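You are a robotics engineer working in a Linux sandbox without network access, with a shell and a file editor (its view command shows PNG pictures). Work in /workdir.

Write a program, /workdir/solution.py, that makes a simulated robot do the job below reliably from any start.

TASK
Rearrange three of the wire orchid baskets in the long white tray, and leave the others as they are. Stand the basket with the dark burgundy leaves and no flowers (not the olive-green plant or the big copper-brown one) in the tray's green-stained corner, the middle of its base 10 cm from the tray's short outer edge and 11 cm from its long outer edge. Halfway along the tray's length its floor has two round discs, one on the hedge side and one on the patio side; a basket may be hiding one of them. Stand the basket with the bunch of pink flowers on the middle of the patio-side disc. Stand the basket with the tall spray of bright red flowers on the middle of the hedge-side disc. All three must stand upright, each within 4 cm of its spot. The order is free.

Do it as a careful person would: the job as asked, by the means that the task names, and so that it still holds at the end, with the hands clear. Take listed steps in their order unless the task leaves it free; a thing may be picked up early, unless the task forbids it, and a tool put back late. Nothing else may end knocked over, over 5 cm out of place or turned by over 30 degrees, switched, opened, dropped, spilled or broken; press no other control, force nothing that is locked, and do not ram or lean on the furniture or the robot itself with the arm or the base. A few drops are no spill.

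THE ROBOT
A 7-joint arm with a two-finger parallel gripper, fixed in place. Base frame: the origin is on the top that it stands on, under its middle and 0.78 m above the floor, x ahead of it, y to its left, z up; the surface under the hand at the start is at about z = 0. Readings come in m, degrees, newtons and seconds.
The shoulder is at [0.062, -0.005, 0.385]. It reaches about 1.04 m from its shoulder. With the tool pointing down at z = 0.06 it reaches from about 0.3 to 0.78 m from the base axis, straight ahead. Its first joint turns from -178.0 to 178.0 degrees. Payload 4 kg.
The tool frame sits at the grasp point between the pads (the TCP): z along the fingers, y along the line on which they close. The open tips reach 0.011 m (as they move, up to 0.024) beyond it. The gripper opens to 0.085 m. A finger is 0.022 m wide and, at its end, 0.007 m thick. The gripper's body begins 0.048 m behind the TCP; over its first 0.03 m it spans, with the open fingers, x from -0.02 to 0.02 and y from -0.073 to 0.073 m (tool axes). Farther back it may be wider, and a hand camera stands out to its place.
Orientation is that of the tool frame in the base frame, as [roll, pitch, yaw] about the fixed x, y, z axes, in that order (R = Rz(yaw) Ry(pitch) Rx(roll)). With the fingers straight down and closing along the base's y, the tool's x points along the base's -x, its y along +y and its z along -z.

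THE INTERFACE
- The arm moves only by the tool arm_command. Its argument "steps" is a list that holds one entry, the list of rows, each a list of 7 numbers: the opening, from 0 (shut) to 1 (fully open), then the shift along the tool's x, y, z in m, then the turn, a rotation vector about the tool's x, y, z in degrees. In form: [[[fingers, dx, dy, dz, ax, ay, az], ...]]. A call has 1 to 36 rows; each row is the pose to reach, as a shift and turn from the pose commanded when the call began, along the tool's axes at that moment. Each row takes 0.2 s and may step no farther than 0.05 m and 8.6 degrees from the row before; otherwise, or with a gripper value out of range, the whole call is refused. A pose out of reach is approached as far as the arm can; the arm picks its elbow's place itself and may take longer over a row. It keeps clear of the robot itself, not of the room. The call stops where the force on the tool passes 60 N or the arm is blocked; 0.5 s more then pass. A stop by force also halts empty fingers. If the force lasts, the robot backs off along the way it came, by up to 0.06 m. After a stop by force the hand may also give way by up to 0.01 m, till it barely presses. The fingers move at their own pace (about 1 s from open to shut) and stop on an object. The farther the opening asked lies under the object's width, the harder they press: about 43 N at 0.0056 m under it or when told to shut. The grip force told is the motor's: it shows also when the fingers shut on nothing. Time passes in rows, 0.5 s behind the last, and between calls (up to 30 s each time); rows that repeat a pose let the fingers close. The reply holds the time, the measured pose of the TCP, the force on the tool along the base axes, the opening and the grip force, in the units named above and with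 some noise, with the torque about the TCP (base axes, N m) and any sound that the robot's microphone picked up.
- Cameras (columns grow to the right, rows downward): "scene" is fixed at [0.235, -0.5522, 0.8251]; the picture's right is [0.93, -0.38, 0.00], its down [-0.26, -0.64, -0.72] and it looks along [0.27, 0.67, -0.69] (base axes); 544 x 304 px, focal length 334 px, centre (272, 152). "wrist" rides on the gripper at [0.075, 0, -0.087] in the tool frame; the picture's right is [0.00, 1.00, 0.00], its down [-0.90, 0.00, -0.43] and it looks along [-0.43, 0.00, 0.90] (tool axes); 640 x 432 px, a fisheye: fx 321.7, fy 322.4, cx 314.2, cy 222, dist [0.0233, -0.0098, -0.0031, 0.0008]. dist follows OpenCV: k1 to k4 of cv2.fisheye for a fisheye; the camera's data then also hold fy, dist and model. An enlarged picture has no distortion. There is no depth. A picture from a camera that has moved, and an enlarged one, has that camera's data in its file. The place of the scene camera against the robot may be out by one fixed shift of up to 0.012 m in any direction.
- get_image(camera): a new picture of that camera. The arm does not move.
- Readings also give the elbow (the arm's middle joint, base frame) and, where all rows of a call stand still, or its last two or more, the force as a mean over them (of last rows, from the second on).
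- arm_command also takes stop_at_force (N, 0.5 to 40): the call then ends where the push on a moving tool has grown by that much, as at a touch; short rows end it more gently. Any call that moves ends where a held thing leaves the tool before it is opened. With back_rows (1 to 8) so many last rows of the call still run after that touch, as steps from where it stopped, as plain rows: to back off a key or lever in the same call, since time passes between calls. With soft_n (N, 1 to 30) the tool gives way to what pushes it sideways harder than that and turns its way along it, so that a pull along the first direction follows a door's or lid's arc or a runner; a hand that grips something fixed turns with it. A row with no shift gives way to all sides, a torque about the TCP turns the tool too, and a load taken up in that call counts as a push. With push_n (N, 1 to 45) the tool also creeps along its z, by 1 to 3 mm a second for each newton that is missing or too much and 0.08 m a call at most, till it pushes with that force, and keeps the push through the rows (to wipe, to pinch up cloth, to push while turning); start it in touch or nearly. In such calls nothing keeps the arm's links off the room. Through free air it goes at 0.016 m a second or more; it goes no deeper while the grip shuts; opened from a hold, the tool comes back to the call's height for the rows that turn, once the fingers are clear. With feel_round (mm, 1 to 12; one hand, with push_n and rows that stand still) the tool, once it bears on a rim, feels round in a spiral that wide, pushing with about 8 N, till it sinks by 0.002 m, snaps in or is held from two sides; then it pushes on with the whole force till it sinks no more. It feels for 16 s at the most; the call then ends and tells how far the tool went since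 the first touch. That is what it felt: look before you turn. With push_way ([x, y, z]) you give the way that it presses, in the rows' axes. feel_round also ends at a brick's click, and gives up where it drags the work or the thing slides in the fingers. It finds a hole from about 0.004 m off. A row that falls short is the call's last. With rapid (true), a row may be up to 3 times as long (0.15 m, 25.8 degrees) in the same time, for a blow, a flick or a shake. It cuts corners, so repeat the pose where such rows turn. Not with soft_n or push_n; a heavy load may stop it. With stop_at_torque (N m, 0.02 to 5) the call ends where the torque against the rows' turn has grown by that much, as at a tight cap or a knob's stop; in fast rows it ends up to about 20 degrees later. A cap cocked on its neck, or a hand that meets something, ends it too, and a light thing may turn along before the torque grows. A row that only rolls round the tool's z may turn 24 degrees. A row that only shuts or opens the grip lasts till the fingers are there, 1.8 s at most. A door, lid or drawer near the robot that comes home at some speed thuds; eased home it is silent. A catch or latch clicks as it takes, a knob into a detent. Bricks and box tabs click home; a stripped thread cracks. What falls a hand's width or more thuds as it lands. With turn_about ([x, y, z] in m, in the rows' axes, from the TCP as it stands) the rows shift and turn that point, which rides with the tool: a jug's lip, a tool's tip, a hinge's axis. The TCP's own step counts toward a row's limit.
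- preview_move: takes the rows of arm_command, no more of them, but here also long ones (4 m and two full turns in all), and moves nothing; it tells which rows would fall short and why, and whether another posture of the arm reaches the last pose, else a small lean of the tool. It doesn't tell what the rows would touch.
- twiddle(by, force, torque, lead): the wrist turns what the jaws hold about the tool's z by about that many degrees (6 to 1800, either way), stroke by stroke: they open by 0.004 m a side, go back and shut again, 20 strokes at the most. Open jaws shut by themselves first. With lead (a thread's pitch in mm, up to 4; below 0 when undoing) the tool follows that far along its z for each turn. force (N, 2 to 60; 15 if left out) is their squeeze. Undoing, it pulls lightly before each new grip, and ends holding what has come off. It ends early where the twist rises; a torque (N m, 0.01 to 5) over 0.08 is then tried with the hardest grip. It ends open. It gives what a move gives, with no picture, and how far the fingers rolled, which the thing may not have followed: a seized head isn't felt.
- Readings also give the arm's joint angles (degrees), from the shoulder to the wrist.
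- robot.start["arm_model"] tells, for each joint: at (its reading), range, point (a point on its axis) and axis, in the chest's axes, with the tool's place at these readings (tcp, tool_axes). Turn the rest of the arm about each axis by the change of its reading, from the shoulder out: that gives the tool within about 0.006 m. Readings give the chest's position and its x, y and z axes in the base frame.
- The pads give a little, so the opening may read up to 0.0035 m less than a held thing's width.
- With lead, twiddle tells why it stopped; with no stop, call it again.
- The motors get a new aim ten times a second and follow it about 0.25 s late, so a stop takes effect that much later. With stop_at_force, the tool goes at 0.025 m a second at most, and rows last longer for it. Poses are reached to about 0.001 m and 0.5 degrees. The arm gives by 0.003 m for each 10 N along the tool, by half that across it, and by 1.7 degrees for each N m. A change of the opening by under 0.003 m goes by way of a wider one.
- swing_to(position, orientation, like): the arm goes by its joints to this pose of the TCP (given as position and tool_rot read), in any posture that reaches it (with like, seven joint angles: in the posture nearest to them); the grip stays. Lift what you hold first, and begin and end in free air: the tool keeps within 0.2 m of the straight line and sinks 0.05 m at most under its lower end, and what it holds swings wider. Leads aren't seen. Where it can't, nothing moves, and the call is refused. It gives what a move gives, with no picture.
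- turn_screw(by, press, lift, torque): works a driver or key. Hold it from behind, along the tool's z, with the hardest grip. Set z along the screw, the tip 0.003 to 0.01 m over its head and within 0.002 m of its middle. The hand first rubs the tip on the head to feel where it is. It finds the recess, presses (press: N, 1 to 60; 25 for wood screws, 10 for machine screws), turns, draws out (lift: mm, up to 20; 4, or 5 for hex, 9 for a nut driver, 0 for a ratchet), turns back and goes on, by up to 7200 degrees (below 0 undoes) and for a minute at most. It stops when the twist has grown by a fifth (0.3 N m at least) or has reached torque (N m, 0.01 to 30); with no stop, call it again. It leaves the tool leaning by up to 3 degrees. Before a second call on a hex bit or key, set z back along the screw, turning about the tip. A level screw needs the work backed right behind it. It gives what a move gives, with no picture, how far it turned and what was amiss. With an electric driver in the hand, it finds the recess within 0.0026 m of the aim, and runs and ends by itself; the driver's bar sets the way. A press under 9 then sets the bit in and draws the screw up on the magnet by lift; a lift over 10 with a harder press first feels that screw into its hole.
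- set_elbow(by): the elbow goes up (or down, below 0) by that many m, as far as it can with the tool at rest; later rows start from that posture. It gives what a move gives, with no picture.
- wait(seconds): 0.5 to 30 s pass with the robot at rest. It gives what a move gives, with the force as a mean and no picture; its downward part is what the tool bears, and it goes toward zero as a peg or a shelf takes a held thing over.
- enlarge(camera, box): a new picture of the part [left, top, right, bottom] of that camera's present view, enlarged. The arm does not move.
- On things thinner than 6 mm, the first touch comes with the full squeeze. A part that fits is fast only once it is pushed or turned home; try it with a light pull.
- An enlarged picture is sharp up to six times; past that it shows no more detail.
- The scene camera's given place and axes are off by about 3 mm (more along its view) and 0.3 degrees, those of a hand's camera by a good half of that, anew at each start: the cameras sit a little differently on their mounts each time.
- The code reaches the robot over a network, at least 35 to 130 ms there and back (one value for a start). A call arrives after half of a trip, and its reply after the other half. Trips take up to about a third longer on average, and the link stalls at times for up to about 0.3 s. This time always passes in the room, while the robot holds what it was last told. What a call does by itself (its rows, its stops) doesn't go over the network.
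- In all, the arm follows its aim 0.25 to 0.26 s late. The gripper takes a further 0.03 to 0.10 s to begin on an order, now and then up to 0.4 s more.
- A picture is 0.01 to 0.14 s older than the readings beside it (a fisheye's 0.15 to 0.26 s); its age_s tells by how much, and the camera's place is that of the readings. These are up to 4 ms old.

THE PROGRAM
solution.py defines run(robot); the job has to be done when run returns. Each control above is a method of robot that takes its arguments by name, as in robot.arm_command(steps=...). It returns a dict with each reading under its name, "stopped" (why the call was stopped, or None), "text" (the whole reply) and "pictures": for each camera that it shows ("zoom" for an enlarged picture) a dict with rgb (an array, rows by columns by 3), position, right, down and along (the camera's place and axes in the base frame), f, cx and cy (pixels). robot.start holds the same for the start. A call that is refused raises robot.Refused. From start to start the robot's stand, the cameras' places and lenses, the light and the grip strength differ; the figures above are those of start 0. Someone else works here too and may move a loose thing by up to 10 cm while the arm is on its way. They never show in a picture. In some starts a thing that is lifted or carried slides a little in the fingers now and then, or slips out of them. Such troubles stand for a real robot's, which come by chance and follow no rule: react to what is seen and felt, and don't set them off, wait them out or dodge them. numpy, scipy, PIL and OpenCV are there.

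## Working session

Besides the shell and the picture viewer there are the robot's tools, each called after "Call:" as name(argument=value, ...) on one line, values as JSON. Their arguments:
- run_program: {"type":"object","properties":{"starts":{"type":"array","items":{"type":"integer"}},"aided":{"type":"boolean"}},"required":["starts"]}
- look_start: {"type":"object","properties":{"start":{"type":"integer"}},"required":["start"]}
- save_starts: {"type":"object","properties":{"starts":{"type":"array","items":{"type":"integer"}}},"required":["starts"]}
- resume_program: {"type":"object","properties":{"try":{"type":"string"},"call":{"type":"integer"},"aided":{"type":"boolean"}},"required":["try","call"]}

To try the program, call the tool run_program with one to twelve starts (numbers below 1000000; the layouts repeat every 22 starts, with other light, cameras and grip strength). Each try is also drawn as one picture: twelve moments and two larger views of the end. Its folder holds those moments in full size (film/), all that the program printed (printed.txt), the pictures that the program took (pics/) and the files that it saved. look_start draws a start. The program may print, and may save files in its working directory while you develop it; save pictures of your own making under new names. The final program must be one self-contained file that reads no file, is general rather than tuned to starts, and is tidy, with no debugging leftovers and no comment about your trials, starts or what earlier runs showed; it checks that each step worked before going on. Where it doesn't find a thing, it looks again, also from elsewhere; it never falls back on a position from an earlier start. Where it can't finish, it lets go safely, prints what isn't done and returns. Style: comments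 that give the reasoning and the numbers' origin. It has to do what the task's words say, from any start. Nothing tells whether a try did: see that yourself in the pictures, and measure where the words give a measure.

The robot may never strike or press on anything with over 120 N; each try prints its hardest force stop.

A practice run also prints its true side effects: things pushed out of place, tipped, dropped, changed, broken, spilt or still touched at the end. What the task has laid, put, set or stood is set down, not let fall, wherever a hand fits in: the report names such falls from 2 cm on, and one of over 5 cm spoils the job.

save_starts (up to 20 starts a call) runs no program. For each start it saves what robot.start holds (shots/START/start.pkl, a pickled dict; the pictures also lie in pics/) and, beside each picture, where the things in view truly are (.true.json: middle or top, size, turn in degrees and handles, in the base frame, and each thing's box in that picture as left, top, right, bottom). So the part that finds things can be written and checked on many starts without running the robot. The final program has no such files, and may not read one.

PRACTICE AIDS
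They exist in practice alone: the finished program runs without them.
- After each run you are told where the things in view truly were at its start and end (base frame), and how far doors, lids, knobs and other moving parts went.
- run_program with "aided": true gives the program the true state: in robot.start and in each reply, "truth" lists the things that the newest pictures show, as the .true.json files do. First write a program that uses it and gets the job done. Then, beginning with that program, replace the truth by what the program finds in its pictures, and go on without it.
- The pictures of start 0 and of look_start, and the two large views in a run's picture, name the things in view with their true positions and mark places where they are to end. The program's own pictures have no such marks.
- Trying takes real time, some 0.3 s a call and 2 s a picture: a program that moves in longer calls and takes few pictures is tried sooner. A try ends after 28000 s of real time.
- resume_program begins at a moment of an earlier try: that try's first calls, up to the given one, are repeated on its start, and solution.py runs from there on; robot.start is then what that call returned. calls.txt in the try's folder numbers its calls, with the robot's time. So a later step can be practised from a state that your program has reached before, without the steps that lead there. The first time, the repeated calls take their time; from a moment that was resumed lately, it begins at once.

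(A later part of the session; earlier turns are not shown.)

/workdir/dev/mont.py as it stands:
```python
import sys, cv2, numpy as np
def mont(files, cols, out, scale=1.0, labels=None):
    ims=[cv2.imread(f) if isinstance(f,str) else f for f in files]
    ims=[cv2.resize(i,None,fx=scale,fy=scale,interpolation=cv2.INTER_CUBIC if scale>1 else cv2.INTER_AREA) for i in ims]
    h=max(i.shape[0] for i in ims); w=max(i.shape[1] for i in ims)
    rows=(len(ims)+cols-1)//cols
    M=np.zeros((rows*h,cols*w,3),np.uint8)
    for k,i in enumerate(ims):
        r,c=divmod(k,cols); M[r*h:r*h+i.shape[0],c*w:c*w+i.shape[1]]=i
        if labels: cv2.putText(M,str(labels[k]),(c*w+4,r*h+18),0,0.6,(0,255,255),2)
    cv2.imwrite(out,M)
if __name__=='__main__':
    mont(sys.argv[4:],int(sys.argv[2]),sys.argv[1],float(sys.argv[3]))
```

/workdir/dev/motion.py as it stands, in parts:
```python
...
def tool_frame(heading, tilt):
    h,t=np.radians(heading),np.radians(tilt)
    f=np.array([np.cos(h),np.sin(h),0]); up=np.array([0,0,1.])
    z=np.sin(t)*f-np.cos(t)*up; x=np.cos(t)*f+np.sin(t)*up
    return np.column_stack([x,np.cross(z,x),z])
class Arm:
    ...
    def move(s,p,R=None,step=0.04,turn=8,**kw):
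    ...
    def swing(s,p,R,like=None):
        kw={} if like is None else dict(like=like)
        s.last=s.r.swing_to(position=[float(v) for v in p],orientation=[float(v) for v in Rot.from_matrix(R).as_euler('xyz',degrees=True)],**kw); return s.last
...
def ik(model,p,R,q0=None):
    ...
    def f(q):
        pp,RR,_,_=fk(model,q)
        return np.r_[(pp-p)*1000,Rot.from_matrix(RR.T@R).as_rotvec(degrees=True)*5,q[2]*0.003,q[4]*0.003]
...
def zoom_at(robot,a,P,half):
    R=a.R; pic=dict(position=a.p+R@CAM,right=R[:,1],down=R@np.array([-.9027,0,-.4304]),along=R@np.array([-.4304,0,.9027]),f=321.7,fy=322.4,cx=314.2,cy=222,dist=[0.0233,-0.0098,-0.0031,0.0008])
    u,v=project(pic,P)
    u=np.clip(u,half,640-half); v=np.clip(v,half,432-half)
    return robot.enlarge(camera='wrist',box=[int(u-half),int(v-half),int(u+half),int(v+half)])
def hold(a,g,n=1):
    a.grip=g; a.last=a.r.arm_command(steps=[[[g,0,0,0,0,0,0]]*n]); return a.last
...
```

```bash
cd /workdir && cat runs/008_start0/printed.txt | cut -c1-230| sed 's/: the force on the tool changed.*//' ; P=runs/008_start0/pics; F=($P/*zoom.png); python3 dev/mont.py dev/a.png 4 0.65 ${F[@]:4:8}
```

```text
TEST burgundy orchid basket 90 0 {'name': 'burgundy orchid basket', 'centre': [0.668, 0.163, 0.143], 'size': [0.104, 0.104, 0.259], 'yaw': -102.0, 'tilt': 0, 'foot_top_z': [0.013, 0.272], 'handles': [[0.668, 0.163, 0.237]]}
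    burgundy orchid basket [0.668, 0.163, 0.143] -102.0 0 [0.013, 0.272] [[0.668, 0.163, 0.237]]
    burgundy orchid [0.65, 0.182, 0.103] -102.0 0 [0.016, 0.19] None
down t=17.3 p=[0.669, 0.1622, 0.2365] rot=[179.9, -0.1, -11.9] F=[0.5, 0.4, -0.3] M=[0.02, 0.0, 0.01] w=0.0851 gf=0.0 q=[15.2, 51.9, 0.8, 56.3, -0.5, 71.7, -26.4] st=None
    burgundy orchid basket [0.668, 0.163, 0.143] -102.0 0 [0.013, 0.272] [[0.668, 0.163, 0.237]]
    burgundy orchid [0.65, 0.182, 0.103] -102.0 0 [0.016, 0.19] None
shut t=19.3 p=[0.6692, 0.1619, 0.2374] rot=[-180.0, 0.3, -11.9] F=[-0.9, 0.6, -0.6] M=[0.0, -0.01, -0.02] w=0.0245 gf=42.8 q=[15.0, 52.2, 0.7, 55.5, -0.7, 72.6, -26.3] st=None
    burgundy orchid basket [0.669, 0.162, 0.143] -102.0 0 [0.013, 0.272] [[0.669, 0.162, 0.237]]
    burgundy orchid [0.65, 0.181, 0.103] -102.0 0 [0.016, 0.19] None
up t=20.7 p=[0.6686, 0.1615, 0.2616] rot=[-179.8, -0.1, -11.9] F=[-0.2, -0.2, -3.8] M=[-0.02, 0.03, -0.01] w=0.0245 gf=42.9 q=[14.9, 50.5, 0.7, 54.4, -0.7, 74.9, -26.3] st=None
wait t=22.2 p=[0.6685, 0.1615, 0.2614] rot=[-179.8, -0.1, -11.9] F=[-0.5, -0.2, -2.8] M=[-0.03, 0.0, 0.0] w=0.0245 gf=42.3 q=[14.9, 50.5, 0.7, 54.4, -0.7, 74.9, -26.3] st=None
    burgundy orchid basket [0.669, 0.162, 0.167] -102.0 1 [0.037, 0.297] [[0.669, 0.161, 0.261]]
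    burgundy orchid [0.651, 0.18, 0.128] -102.0 1 [0.04, 0.215] None
carry t=28.3 p=[0.3859, -0.1101, 0.2636] rot=[179.9, -0.2, -45.1] F=[-0.3, -0.1, -4.3] M=[0.03, 0.04, -0.02] w=0.0245 gf=43.0 q=[-10.7, 15.8, 9.9, 117.8, -3.4, 46.5, -22.5] st=None
    burgundy orchid basket [0.386, -0.111, 0.169] -135.0 0 [0.039, 0.299] [[0.386, -0.11, 0.263]]
    burgundy orchid [0.381, -0.085, 0.129] -135.0 0 [0.042, 0.217] None
set t=31.8 p=[0.3863, -0.1092, 0.2283] rot=[179.9, -0.1, -45.0] F=[1.0, 0.2, -3.0] M=[0.03, 0.07, -0.05] w=0.0245 gf=43.3 q=[-11.2, 19.9, 9.3, 120.7, -4.7, 39.8, -21.4] st=stopped in row 14
    burgundy orchid basket [0.387, -0.11, 0.134] -135.0 0 [0.004, 0.264] [[0.387, -0.109, 0.228]]
    burgundy orchid [0.381, -0.084, 0.094] -135.0 0 [0.007, 0.182] None
open t=33.5 p=[0.3863, -0.1092, 0.2284] rot=[179.9, 0.0, -45.0] F=[0.6, 0.5, -0.7] M=[-0.03, 0.02, -0.04] w=0.0855 gf=0.2 q=[-11.3, 20.0, 9.3, 120.6, -4.8, 39.8, -21.3] st=None
    burgundy orchid basket [0.387, -0.11, 0.134] -135.0 0 [0.004, 0.263] [[0.387, -0.11, 0.228]]
    burgundy orchid [0.382, -0.085, 0.094] -135.0 0 [0.007, 0.181] None
    burgundy orchid basket [0.387, -0.11, 0.134] -135.0 0 [0.004, 0.263] [[0.387, -0.11, 0.228]]
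    burgundy orchid [0.382, -0.085, 0.094] -135.0 0 [0.007, 0.181] None

TEST red velvet basket 135 42 {'name': 'red velvet basket', 'centre': [0.896, 0.111, 0.134], 'size': [0.104, 0.104, 0.259], 'yaw': -127.0, 'tilt': 0, 'foot_top_z': [0.004, 0.263], 'handles': [[0.91, 0.094, 0.228]]}
    red velvet basket [0.896, 0.111, 0.134] -127.0 0 [0.004, 0.263] [[0.91, 0.094, 0.228]]
    red velvet orchid [0.896, 0.123, 0.149] -127.0 0 [0.007, 0.29] None
down t=44.0 p=[0.8831, 0.0919, 0.2652] rot=[-179.7, -42.3, 7.9] F=[-0.4, -0.1, 0.6] M=[-0.04, 0.0, 0.06] w=0.0855 gf=0.0 q=[3.4, 53.8, -4.9, 62.8, 4.5, 21.3, -0.3] st=stopped in row 6
    red velvet basket [0.898, 0.112, 0.134] -129.0 0 [0.004, 0.263] [[0.912, 0.095, 0.228]]
    red velvet orchid [0.899, 0.124, 0.149] -129.0 0 [0.007, 0.29] None
shut t=46.2 p=[0.8833, 0.0915, 0.2663] rot=[-179.8, -42.4, 8.1] F=[-0.3, 0.2, 1.5] M=[0.03, 0.0, 0.03] w=0.0027 gf=37.9 q=[3.2, 53.8, -5.2, 62.8, 4.5, 21.2, 0.1] st=None
    red velvet basket [0.899, 0.109, 0.135] -127.0 2 [0.004, 0.266] [[0.915, 0.091, 0.228]]
    red velvet orchid [0.904, 0.101, 0.157] -126.0 10 [0.005, 0.308] None
up t=47.6 p=[0.8835, 0.092, 0.2908] rot=[-180.0, -42.0, 7.8] F=[0.1, 0.3, -2.8] M=[-0.05, 0.08, -0.01] w=0.0027 gf=38.2 q=[3.7, 52.3, -4.6, 60.7, 4.4, 25.1, -0.6] st=None
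wait t=49.1 p=[0.8835, 0.0921, 0.2909] rot=[-180.0, -42.0, 7.8] F=[-1.3, -0.6, -2.4] M=[-0.01, 0.06, -0.05] w=0.0027 gf=38.7 q=[3.8, 52.3, -4.6, 60.7, 4.4, 25.1, -0.6] st=None
    red velvet basket [0.896, 0.11, 0.134] -127.0 1 [0.004, 0.264] [[0.912, 0.092, 0.228]]
    red velvet orchid [0.905, 0.098, 0.181] -125.0 9 [0.031, 0.331] None
carry t=51.5 p=[0.798, 0.027, 0.292] rot=[-179.7, -42.0, 8.0] F=[0.9, 0.8, -0.7] M=[0.09, -0.06, 0.0] w=0.0031 gf=37.1 q=[-7.1, 41.7, -11.4, 83.8, 4.2, 13.5, 5.9] st=None
    red velvet basket [0.84, 0.059, 0.139] -135.0 14 [0.001, 0.277] [[0.836, 0.024, 0.228]]
    red velvet orchid [0.838, 0.046, 0.185] -131.0 16 [0.031, 0.34] None
set t=54.5 p=[0.7979, 0.0271, 0.2644] rot=[180.0, -41.9, 8.2] F=[0.6, 1.1, 0.4] M=[0.1, -0.06, 0.01] w=0.0031 gf=38.1 q=[-6.6, 43.9, -10.6, 85.2, 4.5, 9.8, 5.8] st=stopped in row 11
    red velvet basket [0.84, 0.059, 0.139] -135.0 14 [0.001, 0.277] [[0.836, 0.024, 0.228]]
    red velvet orchid [0.84, 0.05, 0.159] -135.0 19 [0.003, 0.315] None
open t=56.4 p=[0.797, 0.0269, 0.2641] rot=[-179.9, -41.9, 8.2] F=[-0.8, 0.5, -1.0] M=[0.01, -0.03, 0.03] w=0.0851 gf=0.0 q=[-6.7, 43.9, -10.8, 85.5, 4.5, 9.7, 5.8] st=None
    red velvet basket [0.866, 0.084, 0.134] -136.0 0 [0.004, 0.263] [[0.878, 0.065, 0.228]]
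    red velvet orchid [0.867, 0.095, 0.149] -136.0 0 [0.007, 0.29] None
    red velvet basket [0.866, 0.084, 0.134] -136.0 0 [0.004, 0.263] [[0.878, 0.065, 0.228]]
    red velvet orchid [0.867, 0.095, 0.149] -136.0 0 [0.007, 0.29] None

TEST rose skirt basket 135 35 {'name': 'rose skirt basket', 'centre': [0.806, 0.314, 0.134], 'size': [0.104, 0.104, 0.259], 'yaw': -132.0, 'tilt': 0, 'foot_top_z': [0.004, 0.263], 'handles': [[0.803, 0.308, 0.228]]}
    rose skirt basket [0.806, 0.314, 0.134] -132.0 0 [0.004, 0.263] [[0.803, 0.308, 0.228]]
    rose skirt orchid [0.796, 0.337, 0.076] -132.0 0 [0.007, 0.144] None
down t=67.0 p=[0.8018, 0.3074, 0.227] rot=[-179.9, -34.9, 2.8] F=[0.7, 0.7, 0.0] M=[-0.02, -0.01, 0.03] w=0.0851 gf=0.0 q=[31.1, 57.1, 8.1, 57.9, 13.5, 34.1, -34.9] st=None
    rose skirt basket [0.806, 0.314, 0.134] -132.0 0 [0.004, 0.263] [[0.803, 0.308, 0.228]]
    rose skirt orchid [0.796, 0.337, 0.076] -132.0 0 [0.007, 0.144] None
shut t=69.5 p=[0.8015, 0.307, 0.2276] rot=[-179.9, -34.9, 2.8] F=[0.1, 0.2, 0.8] M=[-0.04, 0.02, 0.01] w=0.0597 gf=42.8 q=[31.1, 57.0, 8.2, 58.0, 13.5, 34.1, -35.0] st=None
    rose skirt basket [0.806, 0.315, 0.134] -132.0 0 [0.004, 0.263] [[0.803, 0.309, 0.228]]
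    rose skirt orchid [0.796, 0.338, 0.076] -132.0 0 [0.007, 0.144] None
up t=70.9 p=[0.8014, 0.3075, 0.2522] rot=[180.0, -35.1, 2.8] F=[0.7, -0.8, -3.1] M=[-0.04, 0.01, 0.02] w=0.0597 gf=41.7 q=[31.1, 55.4, 7.9, 56.8, 13.4, 36.7, -34.1] st=None
wait t=72.4 p=[0.8015, 0.3077, 0.2516] rot=[180.0, -35.1, 2.8] F=[0.3, -0.2, -2.9] M=[-0.06, 0.02, -0.02] w=0.0597 gf=42.5 q=[31.1, 55.5, 7.9, 56.8, 13.4, 36.6, -34.2] st=None
    rose skirt basket [0.807, 0.315, 0.158] -132.0 0 [0.028, 0.288] [[0.803, 0.309, 0.251]]
    rose skirt orchid [0.797, 0.338, 0.099] -132.0 0 [0.031, 0.168] None
carry t=75.9 p=[0.6666, 0.1566, 0.2521] rot=[180.0, -35.2, 3.3] F=[0.8, 0.4, -3.9] M=[-0.05, 0.05, -0.02] w=0.0597 gf=42.3 q=[26.0, 34.2, 10.8, 102.6, 17.1, 10.0, -31.6] st=None
    rose skirt basket [0.672, 0.164, 0.158] -132.0 0 [0.029, 0.288] [[0.669, 0.158, 0.252]]
    rose skirt orchid [0.661, 0.187, 0.1] -132.0 0 [0.032, 0.168] None
set t=78.1 p=[0.6654, 0.1567, 0.2369] rot=[180.0, -35.1, 3.2] F=[-0.5, -0.7, -2.8] M=[0.06, 0.03, -0.02] w=0.0597 gf=42.1 q=[26.7, 35.8, 11.8, 103.5, 16.9, 7.6, -32.1] st=stopped in row 7
    rose skirt basket [0.67, 0.164, 0.143] -132.0 0 [0.013, 0.272] [[0.667, 0.158, 0.237]]
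    rose skirt orchid [0.66, 0.188, 0.085] -132.0 0 [0.016, 0.153] None
open t=79.4 p=[0.6655, 0.1565, 0.2369] rot=[-179.9, -35.2, 3.2] F=[0.0, 0.4, 0.3] M=[-0.02, 0.03, 0.0] w=0.0852 gf=0.0 q=[26.7, 35.8, 11.8, 103.6, 16.9, 7.4, -32.1] st=None
    rose skirt basket [0.67, 0.164, 0.143] -132.0 0 [0.013, 0.272] [[0.667, 0.158, 0.237]]
    rose skirt orchid [0.66, 0.188, 0.085] -132.0 0 [0.016, 0.153] None
    rose skirt basket [0.67, 0.164, 0.143] -132.0 0 [0.013, 0.272] [[0.667, 0.158, 0.237]]
    rose skirt orchid [0.66, 0.188, 0.085] -132.0 0 [0.016, 0.153] None
{'stopped': None, 'text': 'would fall short: row 1 (row 1: joint 4 at its end (1 is at the shoulder); short by 0.046 m and 0.0 degrees; no clear posture reaches the last pose from here)', 'would fall short': 'row 1 (row 1: joint 4
```

View /workdir/dev/a.png

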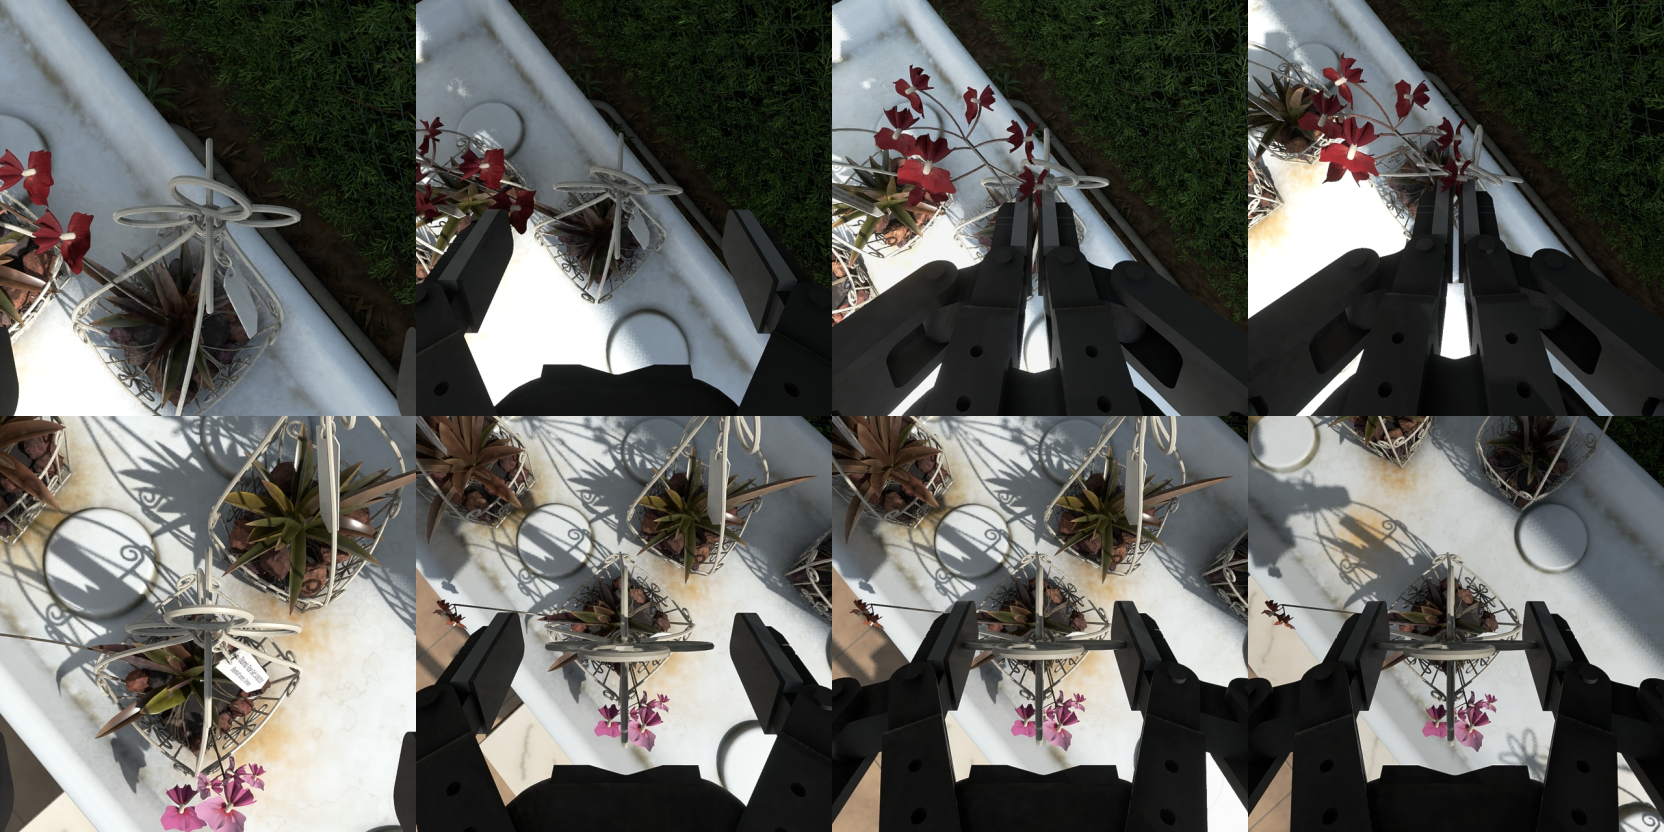

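```bash
cd /workdir && cat > dev/util.py <<'E'
import json, numpy as np, cv2, glob, sys
sys.path.insert(0,'/workdir/dev')
from mont import mont
def load(f):
    d=json.load(open(f[:-4]+'.json')); d={k:(np.array(v) if isinstance(v,list) else v) for k,v in d.items()}
    d['rgb']=cv2.imread(f)[:,:,::-1].copy(); d['file']=f; return d
def zooms(run): return [load(f) for f in sorted(glob.glob(f'/workdir/runs/{run}*/pics/*zoom.png'))]
def proj(pic,P):
    d=np.asarray(P)-pic['position']; z=d@pic['along']
    return np.stack([pic['cx']+pic['f']*(d@pic['right'])/z,pic['cy']+pic['f']*(d@pic['down'])/z],-1)
def ray(pic,u,v):
    d=pic['along']+(u-pic['cx'])/pic['f']*pic['right']+(v-pic['cy'])/pic['f']*pic['down']; return d/np.linalg.norm(d)
def tri(obs):
    A=np.zeros((3,3));b=np.zeros(3)
    for pic,u,v in obs:
        d=ray(pic,u,v); M=np.eye(3)-np.outer(d,d); A+=M; b+=M@pic['position']
    return np.linalg.solve(A,b)
E
cat dev/motion.py > solution.py; cat >> solution.py <<'E'
def run(robot):
    a=Arm(robot); M=robot.start['arm_model']
    a.move([0.45,0.1,0.45])
    Kr=np.array([0.839,0.023,0.228]); Kp=np.array([0.732,0.237,0.228]); Ko=np.array([0.841,0.197,0.228]); Kb=np.array([0.598,0.093,0.237]);Kc=np.array([0.90,0.43,0.228])
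    for K,hd,tilt,back in [(Kr,8,80,0.14),(Kr,53,80,0.14),(Kr,53,50,0.14),(Kr,8,40,0.15),(Kr,-30,65,0.2),(Kp,3,60,0.15),(Kp,48,70,0.15),(Kp,-42,75,0.15),(Kp,20,25,0.15),(Ko,10,45,0.2),(Ko,45,55,0.2)]:
        R=tool_frame(hd,tilt); p=K-R[:,2]*back
        p[2]=max(p[2],0.33 if K is not Kr or hd<50 else 0.26)
        q,e=ik(M,p+[0,0,0.15],R); q2,e2=ik(M,p,R,q); print(hd,tilt,q.round(),e,q2.round(),e2)
        if e>3 or e2>3: continue
        try: r=a.swing(p+[0,0,0.15],R,like=[float(v) for v in q])
        except robot.Refused as ex: print(ex); continue
        r=a.move(p,R); print(r['position'],r['tool_rot'],r['joint angles'],r['stopped'])
        zoom_at(robot,a,K,100)
        zoom_at(robot,a,K-[0,0,0.08],150)
        a.move(p+[0,0,0.15],R)
    for p,hd,tilt in [([0.35,-0.15,0.3],45,25),([0.55,-0.05,0.45],45,25),([0.7,0.1,0.45],45,25),([0.3,-0.25,0.2],45,45)]:
        R=tool_frame(hd,tilt); q,e=ik(M,np.array(p),R); print(q.round(),e)
        if e>3: continue
        if p[2]>0.25: a.swing(p,R,like=[float(v) for v in q])
        else: continue
        robot.enlarge(camera='wrist',box=[150,20,490,360])
E
```

```text
(no output)
```

Call:
run_program(starts=[1], aided=true)

```text
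start 1: the program ran to its end; ended at 131 s after 62 calls; force stops 0; side effects: none; picture: runs/009_start1/film.png
truly, at the start (base frame, m): burgundy orchid basket middle [0.598, 0.093, 0.143], turned -102.0 degrees; green tray corner top [0.315, -0.18, 0.005], turned -135.0 degrees; red velvet basket middle [0.825, 0.04, 0.134], turned -127.0 degrees; middle back tray disc top [0.713, -0.025, 0.014], turned -135.0 degrees; rose skirt basket middle [0.735, 0.243, 0.134], turned -132.0 degrees; middle front tray disc top [0.598, 0.093, 0.014], turned -135.0 degrees; dalmatian label middle [0.603, 0.122, 0.163], turned to -0.1 degrees (shut -35.0, open 50.0); burgundy orchid middle [0.579, 0.111, 0.103], turned -102.0 degrees; rose skirt label middle [0.729, 0.22, 0.15], turned to -0.0 degrees (shut -35.0, open 50.0); plant tray middle [0.666, 0.05, 0.028], turned -135.0 degrees
truly, at the end (base frame, m): burgundy orchid basket middle [0.598, 0.093, 0.143], turned -102.0 degrees; green tray corner top [0.315, -0.18, 0.005], turned -135.0 degrees; red velvet basket middle [0.825, 0.04, 0.134], turned -127.0 degrees; middle back tray disc top [0.713, -0.025, 0.014], turned -135.0 degrees; rose skirt basket middle [0.735, 0.243, 0.134], turned -132.0 degrees; middle front tray disc top [0.598, 0.093, 0.014], turned -135.0 degrees; dalmatian label middle [0.603, 0.122, 0.163], turned to -0.1 degrees (shut -35.0, open 50.0); rose skirt label middle [0.729, 0.22, 0.15], turned to -0.0 degrees (shut -35.0, open 50.0); golden fan label middle [0.832, 0.181, 0.15], turned to -0.0 degrees (shut -35.0, open 50.0); red velvet label middle [0.83, 0.007, 0.15], turned to -0.1 degrees (shut -35.0, open 50.0); burgundy orchid middle [0.579, 0.111,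 0.103], turned -102.0 degrees; lava stone middle [0.808, 0.171, 0.049], turned 1.0 degrees; lava stone middle [0.83, 0.153, 0.049], turned 155.0 degrees; golden fan basket middle [0.845, 0.181, 0.134], turned -121.0 degrees; lava stone middle [0.82, 0.194, 0.05], turned -127.0 degrees; lava stone middle [0.855, 0.14, 0.049], turned 82.0 degrees
truly, parts that move: dalmatian label turns from -35 (shut) to 50 (open) degrees: -0.1 at the start, -0.1 to -0.1 on the way, -0.1 at the end; rose skirt label turns from -35 (shut) to 50 (open) degrees: -0 at the start, -0 to -0 on the way, -0 at the end; red velvet label turns from -35 (shut) to 50 (open) degrees: -0.1 at the start, -0.1 to -0.1 on the way, -0.1 at the end; golden fan label turns from -35 (shut) to 50 (open) degrees: -0 at the start, -0 to -0 on the way, -0 at the end; pink beige label turns from -35 (shut) to 50 (open) degrees: -0 at the start, -0 to -0 on the way, -0 at the end; long orchid leaf turns from -60 (shut) to 70 (open) degrees: -0 at the start, -0 to -0 on the way, -0 at the end; long orchid leaf turns from -60 (shut) to 70 (open) degrees: -0 at the start, -0 to -0 on the way, -0 at the end; long orchid leaf turns from -60 (shut) to 70 (open) degrees: -0 at the start, -0 to -0 on the way, -0 at the end
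-9.0, 43.0, -3.3, 127.0, 14.6, -69.7, -0.3] None
53 80 [-53.  64. -47.  66. -47.  58. 110.] 0.00013730729606829505 [-54.  79. -50.  66. -41.  53. 121.] 0.00011876134373653707
[0.7578, -0.0862, 0.26] [179.2, -80.4, 53.7] [-52.7, 78.7, -47.6, 66.3, -43.8, 53.7, 122.7] None
53 50 [-32.  50. -25.  42. -29.  74.  75.] 7.055833506736145e-05 [-36.  56. -29.  59. -29.  56.  89.] 8.101279171280708e-05
[0.7749, -0.0628, 0.3186] [179.5, -50.1, 53.5] [-35.8, 56.1, -28.7, 59.5, -29.7, 56.4, 89.4] None
8 40 [-5. 25. -5. 72. -6. 44. 13.] 2.3478526314972315e-05 [-8. 32. -9. 90. -5. 19. 15.] 4.31721301135344e-05
[0.742, 0.0097, 0.3437] [179.9, -39.9, 8.1] [-6.3, 31.4, -6.2, 90.1, -9.7, 19.5, 18.2] None
-30 65 [  56.   28.   33.   94.   65.   43. -104.] 0.00029572947202851453 [ 74.  60.  72. 105.  10.   9. -78.] 0.00011964901575201977
[0.6823, 0.1122, 0.3296] [179.8, -65.0, -29.9] [58.8, 44.1, 39.0, 104.5, 81.2, 31.1, -136.7] None
3 60 [  48.   11.   12.  110.   81.   27. -101.] 0.0006421067837644103 [  25.   29.  -17.  122.  123.   45. -146.] 0.0006507382827280056
[0.6011, 0.232, 0.3299] [-179.3, -59.8, 2.4] [34.5, 27.6, -5.0, 122.6, 125.2, 39.9, -150.6] None
48 70 [-25.  21. -17. 108. -88.  49. 123.] 0.0003782796435239937 [ -18.   38.   -8.  117. -108.   55.  156.] 0.00044725796930639817
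[0.6373, 0.1336, 0.3299] [179.7, -70.1, 48.4] [-23.2, 38.9, -15.3, 116.6, -107.3, 50.9, 157.8] None
-42 75 [ 71.  55.  37.  55.  47.  81. -99.] 9.59784935302889e-05 [  73.   66.   38.   62.   43.   73. -114.] 8.95189555288183e-05
[0.6244, 0.3342, 0.3287] [179.6, -75.0, -41.5] [72.7, 65.6, 36.6, 62.3, 44.0, 73.0, -114.1] None
20 25 [19. 29. -0. 53. -0. 73.  1.] 7.201293364666806e-07 [19. 32. -0. 77. -0. 47.  1.] 1.0609560281539908e-06
[0.6735, 0.215, 0.3661] [180.0, -25.0, 20.1] [18.0, 31.6, -1.7, 76.4, 0.7, 47.0, 0.5] None
10 45 [ 20.  19.   4.  79.   6.  37. -10.] 2.7346654364928724e-05 [ 24.  26.  10.  98.   4.  12. -11.] 5.847879282749758e-05
[0.6994, 0.1724, 0.3697] [-180.0, -44.9, 9.8] [23.0, 25.8, 7.8, 98.1, 9.5, 11.8, -16.0] None
45 55 [-30.  31. -31.  78. -38.  44.  74.] 0.00015845788689916463 [-41.  49. -53.  91. -21.  20.  76.] 0.0001541865502604596
[0.7259, 0.0814, 0.3427] [-180.0, -55.1, 45.0] [-35.9, 44.6, -41.5, 91.4, -43.5, 24.0, 93.5] None
[-57.  12.  -7. 122. -30.  53. 115.] 7.210805480724397e-05
[-25.  16.  -7.  85. -22.  69.  70.] 4.930628172304703e-05
[ -3.  34.  -8.  57. -12.  71.  44.] 2.8780825255159293e-05
[-93.  44. -21. 113. -30.  54. 143.] 6.459763563429507e-05
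```

```bash
cd /workdir && P=runs/009_start1/pics; F=($P/*zoom.png); echo ${#F[@]}; python3 dev/mont.py dev/a.png 3 0.85 ${F[0]} ${F[2]} ${F[4]} ${F[6]} ${F[8]} ${F[3]};  python3 dev/mont.py dev/b.png 3 0.85 ${F[11]} ${F[13]} ${F[15]} ${F[21]} ${F[22]} ${F[24]}
```

```text
25
```

View /workdir/dev/a.png

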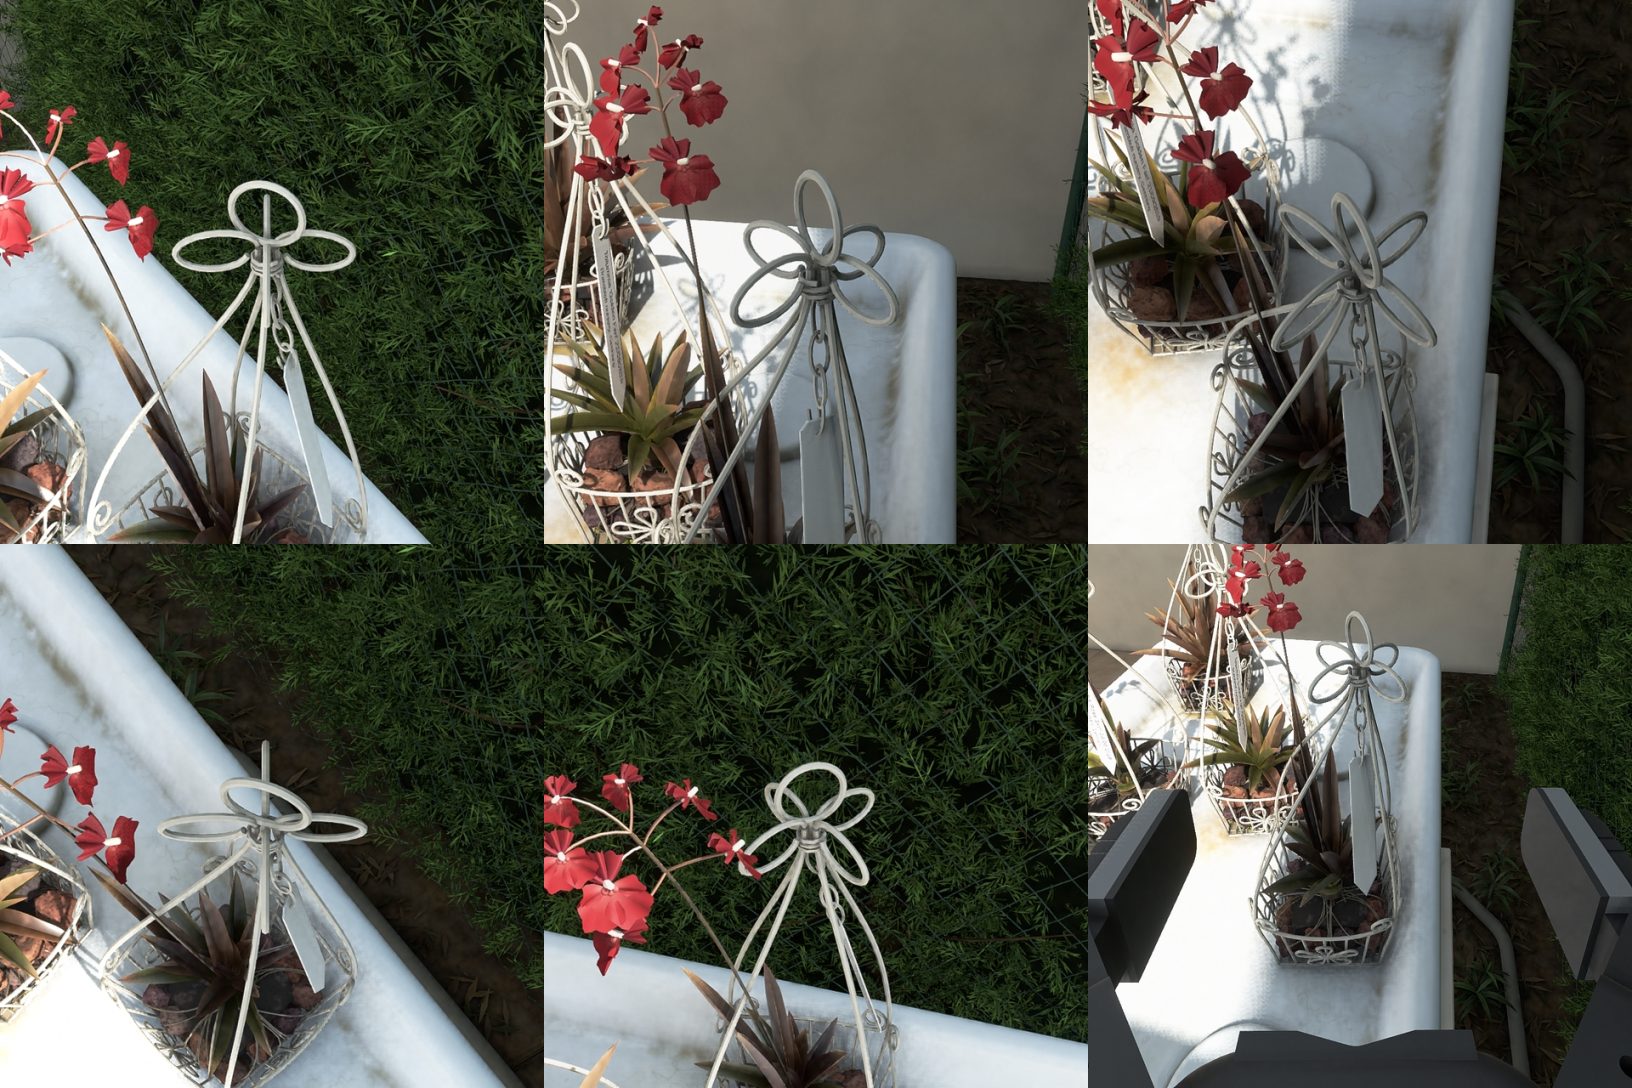

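View /workdir/dev/b.png

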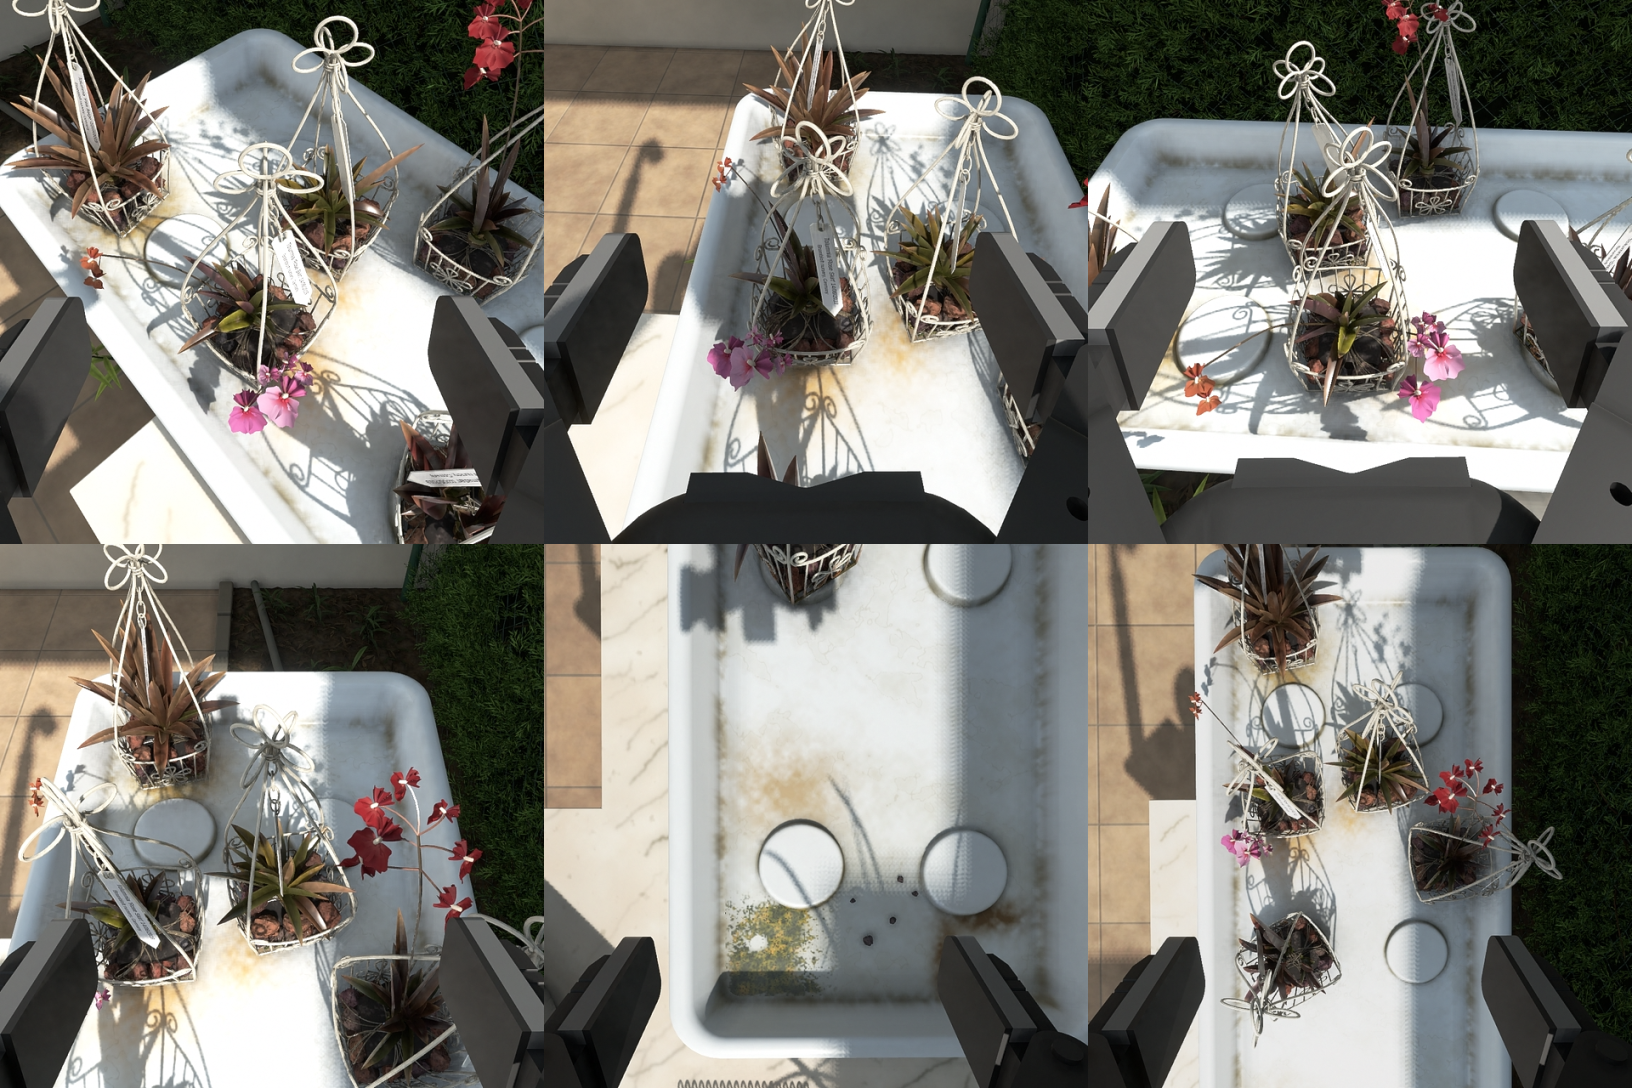

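```bash
cd /workdir && cat > dev/m1.py <<'E'
from util import *
Z=zooms('009'); K=np.array([0.839,0.023,0.228])
s=1/0.85
def T(*o): return tri([(Z[i],u*s,v*s) for i,u,v in o])
h=np.radians(8); B=np.array([[np.cos(h),np.sin(h),0],[-np.sin(h),np.cos(h),0],[0,0,1]])
for n,o in dict(near=[(0,135,222),(2,141,165),(4,119,165),(6,108,298),(8,191,306)],second=[(0,112,155),(2,156,90),(4,128,78),(6,73,224),(8,145,250)],
   knot=[(0,266,262),(2,274,282),(4,263,285),(6,264,290),(8,265,290)],ringtop=[(0,267,184),(2,266,172),(8,272,220)]).items():
    p=T(*o); print(n,p.round(4),(B@(p-K)).round(4))
# carve the red
g=np.stack(np.meshgrid(np.arange(.72,.95,.002),np.arange(-.02,.2,.002),np.arange(.18,.32,.002),indexing='ij'),-1).reshape(-1,3)
ok=np.ones(len(g),bool); cnt=np.zeros(len(g))
for p in Z+zooms('004')[4:]+zooms('005'):
    im=p['rgb'].astype(float); m=(im[...,0]>1.9*im[...,1]+5)&(im[...,0]>1.7*im[...,2]); m=cv2.dilate(m.astype(np.uint8),np.ones((5,5)))>0
    uv=np.round(proj(p,g)).astype(int); ins=(uv>=0).all(1)&(uv<640).all(1)&((g-p['position'])@p['along']>0)
    uv=np.clip(uv,0,639); hit=m[uv[:,1],uv[:,0]]
    cnt+=ins*(hit*1.0-(~hit)*1.5)
P=g[cnt>=3]; L=(P-K)@B.T; print(len(P),L.min(0),L.max(0))
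from scipy.cluster.hierarchy import fcluster,linkage
c=fcluster(linkage(L,'single'),0.0045,'distance')
for k in np.unique(c):
    if (c==k).sum()>8: print((c==k).sum(),L[c==k].mean(0).round(3),L[c==k].min(0).round(3),L[c==k].max(0).round(3))
np.save('/workdir/dev/redcloud.npy',L)
E
cd dev && python3 m1.py
```

```text
near [0.8194 0.0653 0.2561] [-0.0135  0.0446  0.0281]
second [0.8313 0.0738 0.2741] [-0.0006  0.0514  0.0461]
knot [0.8397 0.0255 0.2268] [ 0.0011  0.0023 -0.0012]
ringtop [0.8381 0.0246 0.2626] [-0.0007  0.0017  0.0346]
4508 [-0.03725011  0.03817082 -0.01      ] [0.02581658 0.10436355 0.09      ]
24 [-0.033  0.088  0.088] [-0.037  0.086  0.084] [-0.029  0.091  0.09 ]
3591 [-0.004  0.09   0.032] [-0.031  0.076 -0.01 ] [0.026 0.104 0.072]
713 [-0.009  0.047  0.033] [-0.023  0.038  0.014] [0.008 0.058 0.056]
161 [0.008 0.07  0.053] [-0.001  0.063  0.04 ] [0.017 0.075 0.062]
```

```bash
cd /workdir && cat >> dev/motion.py <<'E'
def all_truth(robot):
    r=robot.get_image(camera='wrist'); T={t['name']:t for t in r['truth']}
    return T
def show(robot,key,tag=''):
    T=all_truth(robot)
    print('   ',tag,' | '.join(f"{n[-6:]} {t['centre']} y{t['yaw']} t{t['tilt']} z{t['foot_top_z'][0]} {t.get('handles','')}" for n,t in T.items() if n.startswith(key) and 'yaw' in t))
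    return T
def short(r): return f"p={r['position']} F={r['ft_force']} M={r['moment']} w={r['width']} gf={r['gripper_force']} q6={r['joint angles'][3]},{r['joint angles'][5]} st={(r['stopped'] or '')[:18]}"
E
cat dev/motion.py > solution.py; cat >> solution.py <<'E'
def run(robot):
    a=Arm(robot); M=robot.start['arm_model']
    T={t['name']:t for t in robot.start['truth']}
    a.move(a.p*[1,1,0]+[0,0,0.45])
    first=True; key='red'; name='red velvet basket'; t=T[name]
    for tilt,back,deep,opening in [(50,0.0226,0.0,0.068),(50,0.0,0.0,0.068),(60,0.0,0.004,0.068),(50,0.010,0.0,0.068),(45,0.0,0.004,0.068)]:
        print('\nTEST',tilt,back,deep)
        hd=t['yaw']+180; R=tool_frame(hd,tilt); f=np.array([np.cos(np.radians(hd)),np.sin(np.radians(hd)),0])
        K=np.array(t['handles'][0])-f*back+R[:,2]*deep; p=K-R[:,2]*0.09
        if first:
            q,e=ik(M,p+[0,0,0.1],R); a.swing(p+[0,0,0.1],R,like=[float(v) for v in q]); first=False
        a.grip=opening/0.085
        a.move(p,R)
        r=a.move(K,R,step=0.01,stop_at_force=4); print('down',short(r)); show(robot,key)
        if r['stopped']: a.move(p,R); continue
        r=hold(a,0.0); print('shut',short(r)); show(robot,key)
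        zoom_at(robot,a,K,130)
        r=a.move(a.p+[0,0,0.025],R,step=0.01); r=robot.wait(seconds=1); print('up',short(r)); show(robot,key)
        p0=a.p; a.move(p0+[-0.02,-0.02,0],R,step=0.015); r=a.move(p0,R,step=0.015); show(robot,key)
        r=a.move(a.p-[0,0,0.04],R,step=0.003,stop_at_force=2.5); print('set',short(r)); show(robot,key)
        r=hold(a,opening/0.085); print('open',short(r)); show(robot,key)
        a.move(a.p-R[:,2]*0.09,R,step=0.02); t=show(robot,key)[name]
E
```

```text
(no output)
```

Call:
run_program(starts=[0], aided=true)

```text
start 0: the program ran to its end; ended at 103 s after 92 calls; force stops 0; side effects: none; picture: runs/010_start0/film.png
truly, at the start (base frame, m): burgundy orchid basket middle [0.668, 0.163, 0.143], turned -102.0 degrees; green tray corner top [0.385, -0.11, 0.005], turned -135.0 degrees; red velvet basket middle [0.896, 0.111, 0.134], turned -127.0 degrees; middle back tray disc top [0.783, 0.045, 0.014], turned -135.0 degrees; rose skirt basket middle [0.806, 0.314, 0.134], turned -132.0 degrees; dalmatian label middle [0.673, 0.193, 0.163], turned to -0.1 degrees (shut -35.0, open 50.0); burgundy orchid middle [0.65, 0.182, 0.103], turned -102.0 degrees; rose skirt label middle [0.8, 0.291, 0.15], turned to -0.0 degrees (shut -35.0, open 50.0); plant tray middle [0.736, 0.121, 0.028], turned -135.0 degrees; rose skirt orchid middle [0.796, 0.337, 0.076], turned -132.0 degrees
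truly, at the end (base frame, m): burgundy orchid basket middle [0.668, 0.163, 0.143], turned -102.0 degrees; green tray corner top [0.385, -0.11, 0.005], turned -135.0 degrees; red velvet basket middle [0.909, 0.121, 0.134], turned -137.0 degrees; middle back tray disc top [0.783, 0.045, 0.014], turned -135.0 degrees; rose skirt basket middle [0.806, 0.314, 0.134], turned -132.0 degrees; middle front tray disc top [0.668, 0.163, 0.014], turned -135.0 degrees; red velvet label middle [0.914, 0.094, 0.148], turned to -7.6 degrees (shut -35.0, open 50.0); golden fan label middle [0.904, 0.259, 0.15], turned to -0.6 degrees (shut -35.0, open 50.0); red velvet orchid middle [0.911, 0.132, 0.149], turned -137.0 degrees; dalmatian label middle [0.673, 0.193, 0.163], turned to -0.1 degrees (shut -35.0, open 50.0); rose skirt label middle [0.8, 0.291, 0.15], turned to -0.0 degrees (shut -35.0, open 50.0); lava stone middle [0.929, 0.219, 0.049], turned 85.0 degrees; lava stone middle [0.903, 0.23, 0.049], turned 159.0 degrees; lava stone middle [0.88, 0.246, 0.049], turned 5.0 degrees; plant tray middle [0.736, 0.121, 0.028], turned -135.0 degrees; golden fan basket middle [0.916, 0.259, 0.134], turned -117.0 degrees
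truly, parts that move: dalmatian label turns from -35 (shut) to 50 (open) degrees: -0.1 at the start, -0.1 to -0.1 on the way, -0.1 at the end; rose skirt label turns from -35 (shut) to 50 (open) degrees: -0 at the start, -0 to -0 on the way, -0 at the end; red velvet label turns from -35 (shut) to 50 (open) degrees: -0.1 at the start, -7.6 to -0.1 on the way, -7.6 at the end; golden fan label turns from -35 (shut) to 50 (open) degrees: -0 at the start, -0.6 to -0 on the way, -0.6 at the end
y-133.0 t1 z0.007 [[0.91, 0.09, 0.231]] | orchid [0.898, 0.122, 0.152] y-132.0 t1 z0.01 
up p=[0.9054, 0.0835, 0.2534] F=[0.0, -0.5, -3.9] M=[-0.12, -0.03, -0.01] w=0.0511 gf=31.9 q6=41.8,43.6 st=
     basket [0.896, 0.11, 0.163] y-133.0 t2 z0.032 [[0.91, 0.089, 0.256]] | orchid [0.898, 0.122, 0.178] y-132.0 t2 z0.035 
     basket [0.896, 0.111, 0.161] y-133.0 t2 z0.03 [[0.91, 0.09, 0.254]] | orchid [0.898, 0.123, 0.176] y-132.0 t2 z0.033 
set p=[0.905, 0.0826, 0.2252] F=[0.7, -0.3, -3.3] M=[-0.06, -0.01, 0.01] w=0.0511 gf=32.0 q6=42.9,41.2 st=stopped in row 12:
     basket [0.895, 0.108, 0.135] y-133.0 t1 z0.004 [[0.909, 0.088, 0.228]] | orchid [0.897, 0.12, 0.15] y-132.0 t1 z0.007 
open p=[0.9052, 0.0825, 0.2255] F=[0.2, -0.5, 0.4] M=[-0.01, -0.02, 0.01] w=0.0678 gf=0.0 q6=42.9,41.2 st=
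     basket [0.895, 0.109, 0.134] y-129.0 t0 z0.004 [[0.909, 0.091, 0.228]] | orchid [0.895, 0.121, 0.149] y-127.0 t0 z0.007 
     basket [0.895, 0.109, 0.134] y-129.0 t0 z0.004 [[0.909, 0.091, 0.228]] | orchid [0.895, 0.121, 0.149] y-127.0 t0 z0.007 

TEST 45 0.0 0.004
down p=[0.9107, 0.0939, 0.226] F=[0.1, 0.7, 0.3] M=[-0.06, 0.01, -0.03] w=0.0678 gf=0.0 q6=22.6,58.9 st=
     basket [0.895, 0.109, 0.134] y-129.0 t0 z0.004 [[0.909, 0.091, 0.228]] | orchid [0.895, 0.121, 0.149] y-127.0 t0 z0.007 
shut p=[0.9103, 0.0937, 0.2282] F=[-0.9, -0.8, 3.2] M=[-0.26, 0.24, -0.03] w=0.0388 gf=41.1 q6=22.7,58.9 st=
     basket [0.895, 0.109, 0.134] y-129.0 t0 z0.004 [[0.908, 0.09, 0.228]] | orchid [0.896, 0.12, 0.149] y-127.0 t0 z0.007 
up p=[0.9118, 0.0949, 0.2495] F=[0.2, -0.4, -3.1] M=[-0.17, 0.06, 0.02] w=0.0313 gf=38.7 q6=21.3,60.6 st=
     basket [0.913, 0.128, 0.158] y-129.0 t13 z0.02 [[0.913, 0.096, 0.249]] | orchid [0.912, 0.139, 0.175] y-129.0 t13 z0.024 
     basket [0.912, 0.129, 0.156] y-129.0 t12 z0.018 [[0.912, 0.097, 0.247]] | orchid [0.91, 0.14, 0.173] y-129.0 t12 z0.022 
set p=[0.9117, 0.0971, 0.2311] F=[0.8, 0.5, -1.7] M=[-0.16, 0.08, -0.04] w=0.0313 gf=38.3 q6=22.3,59.0 st=stopped in row 8: 
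     basket [0.913, 0.129, 0.139] y-129.0 t12 z0.001 [[0.913, 0.098, 0.23]] | orchid [0.911, 0.14, 0.156] y-129.0 t12 z0.005 
open p=[0.9121, 0.0969, 0.2315] F=[0.0, -0.7, 0.5] M=[0.0, -0.01, -0.01] w=0.068 gf=0.0 q6=21.9,59.2 st=
     basket [0.909, 0.121, 0.134] y-137.0 t0 z0.004 [[0.92, 0.102, 0.228]] | orchid [0.911, 0.132, 0.149] y-137.0 t0 z0.007 
     basket [0.909, 0.121, 0.134] y-137.0 t0 z0.004 [[0.92, 0.102, 0.228]] | orchid [0.911, 0.132, 0.149] y-137.0 t0 z0.007
```

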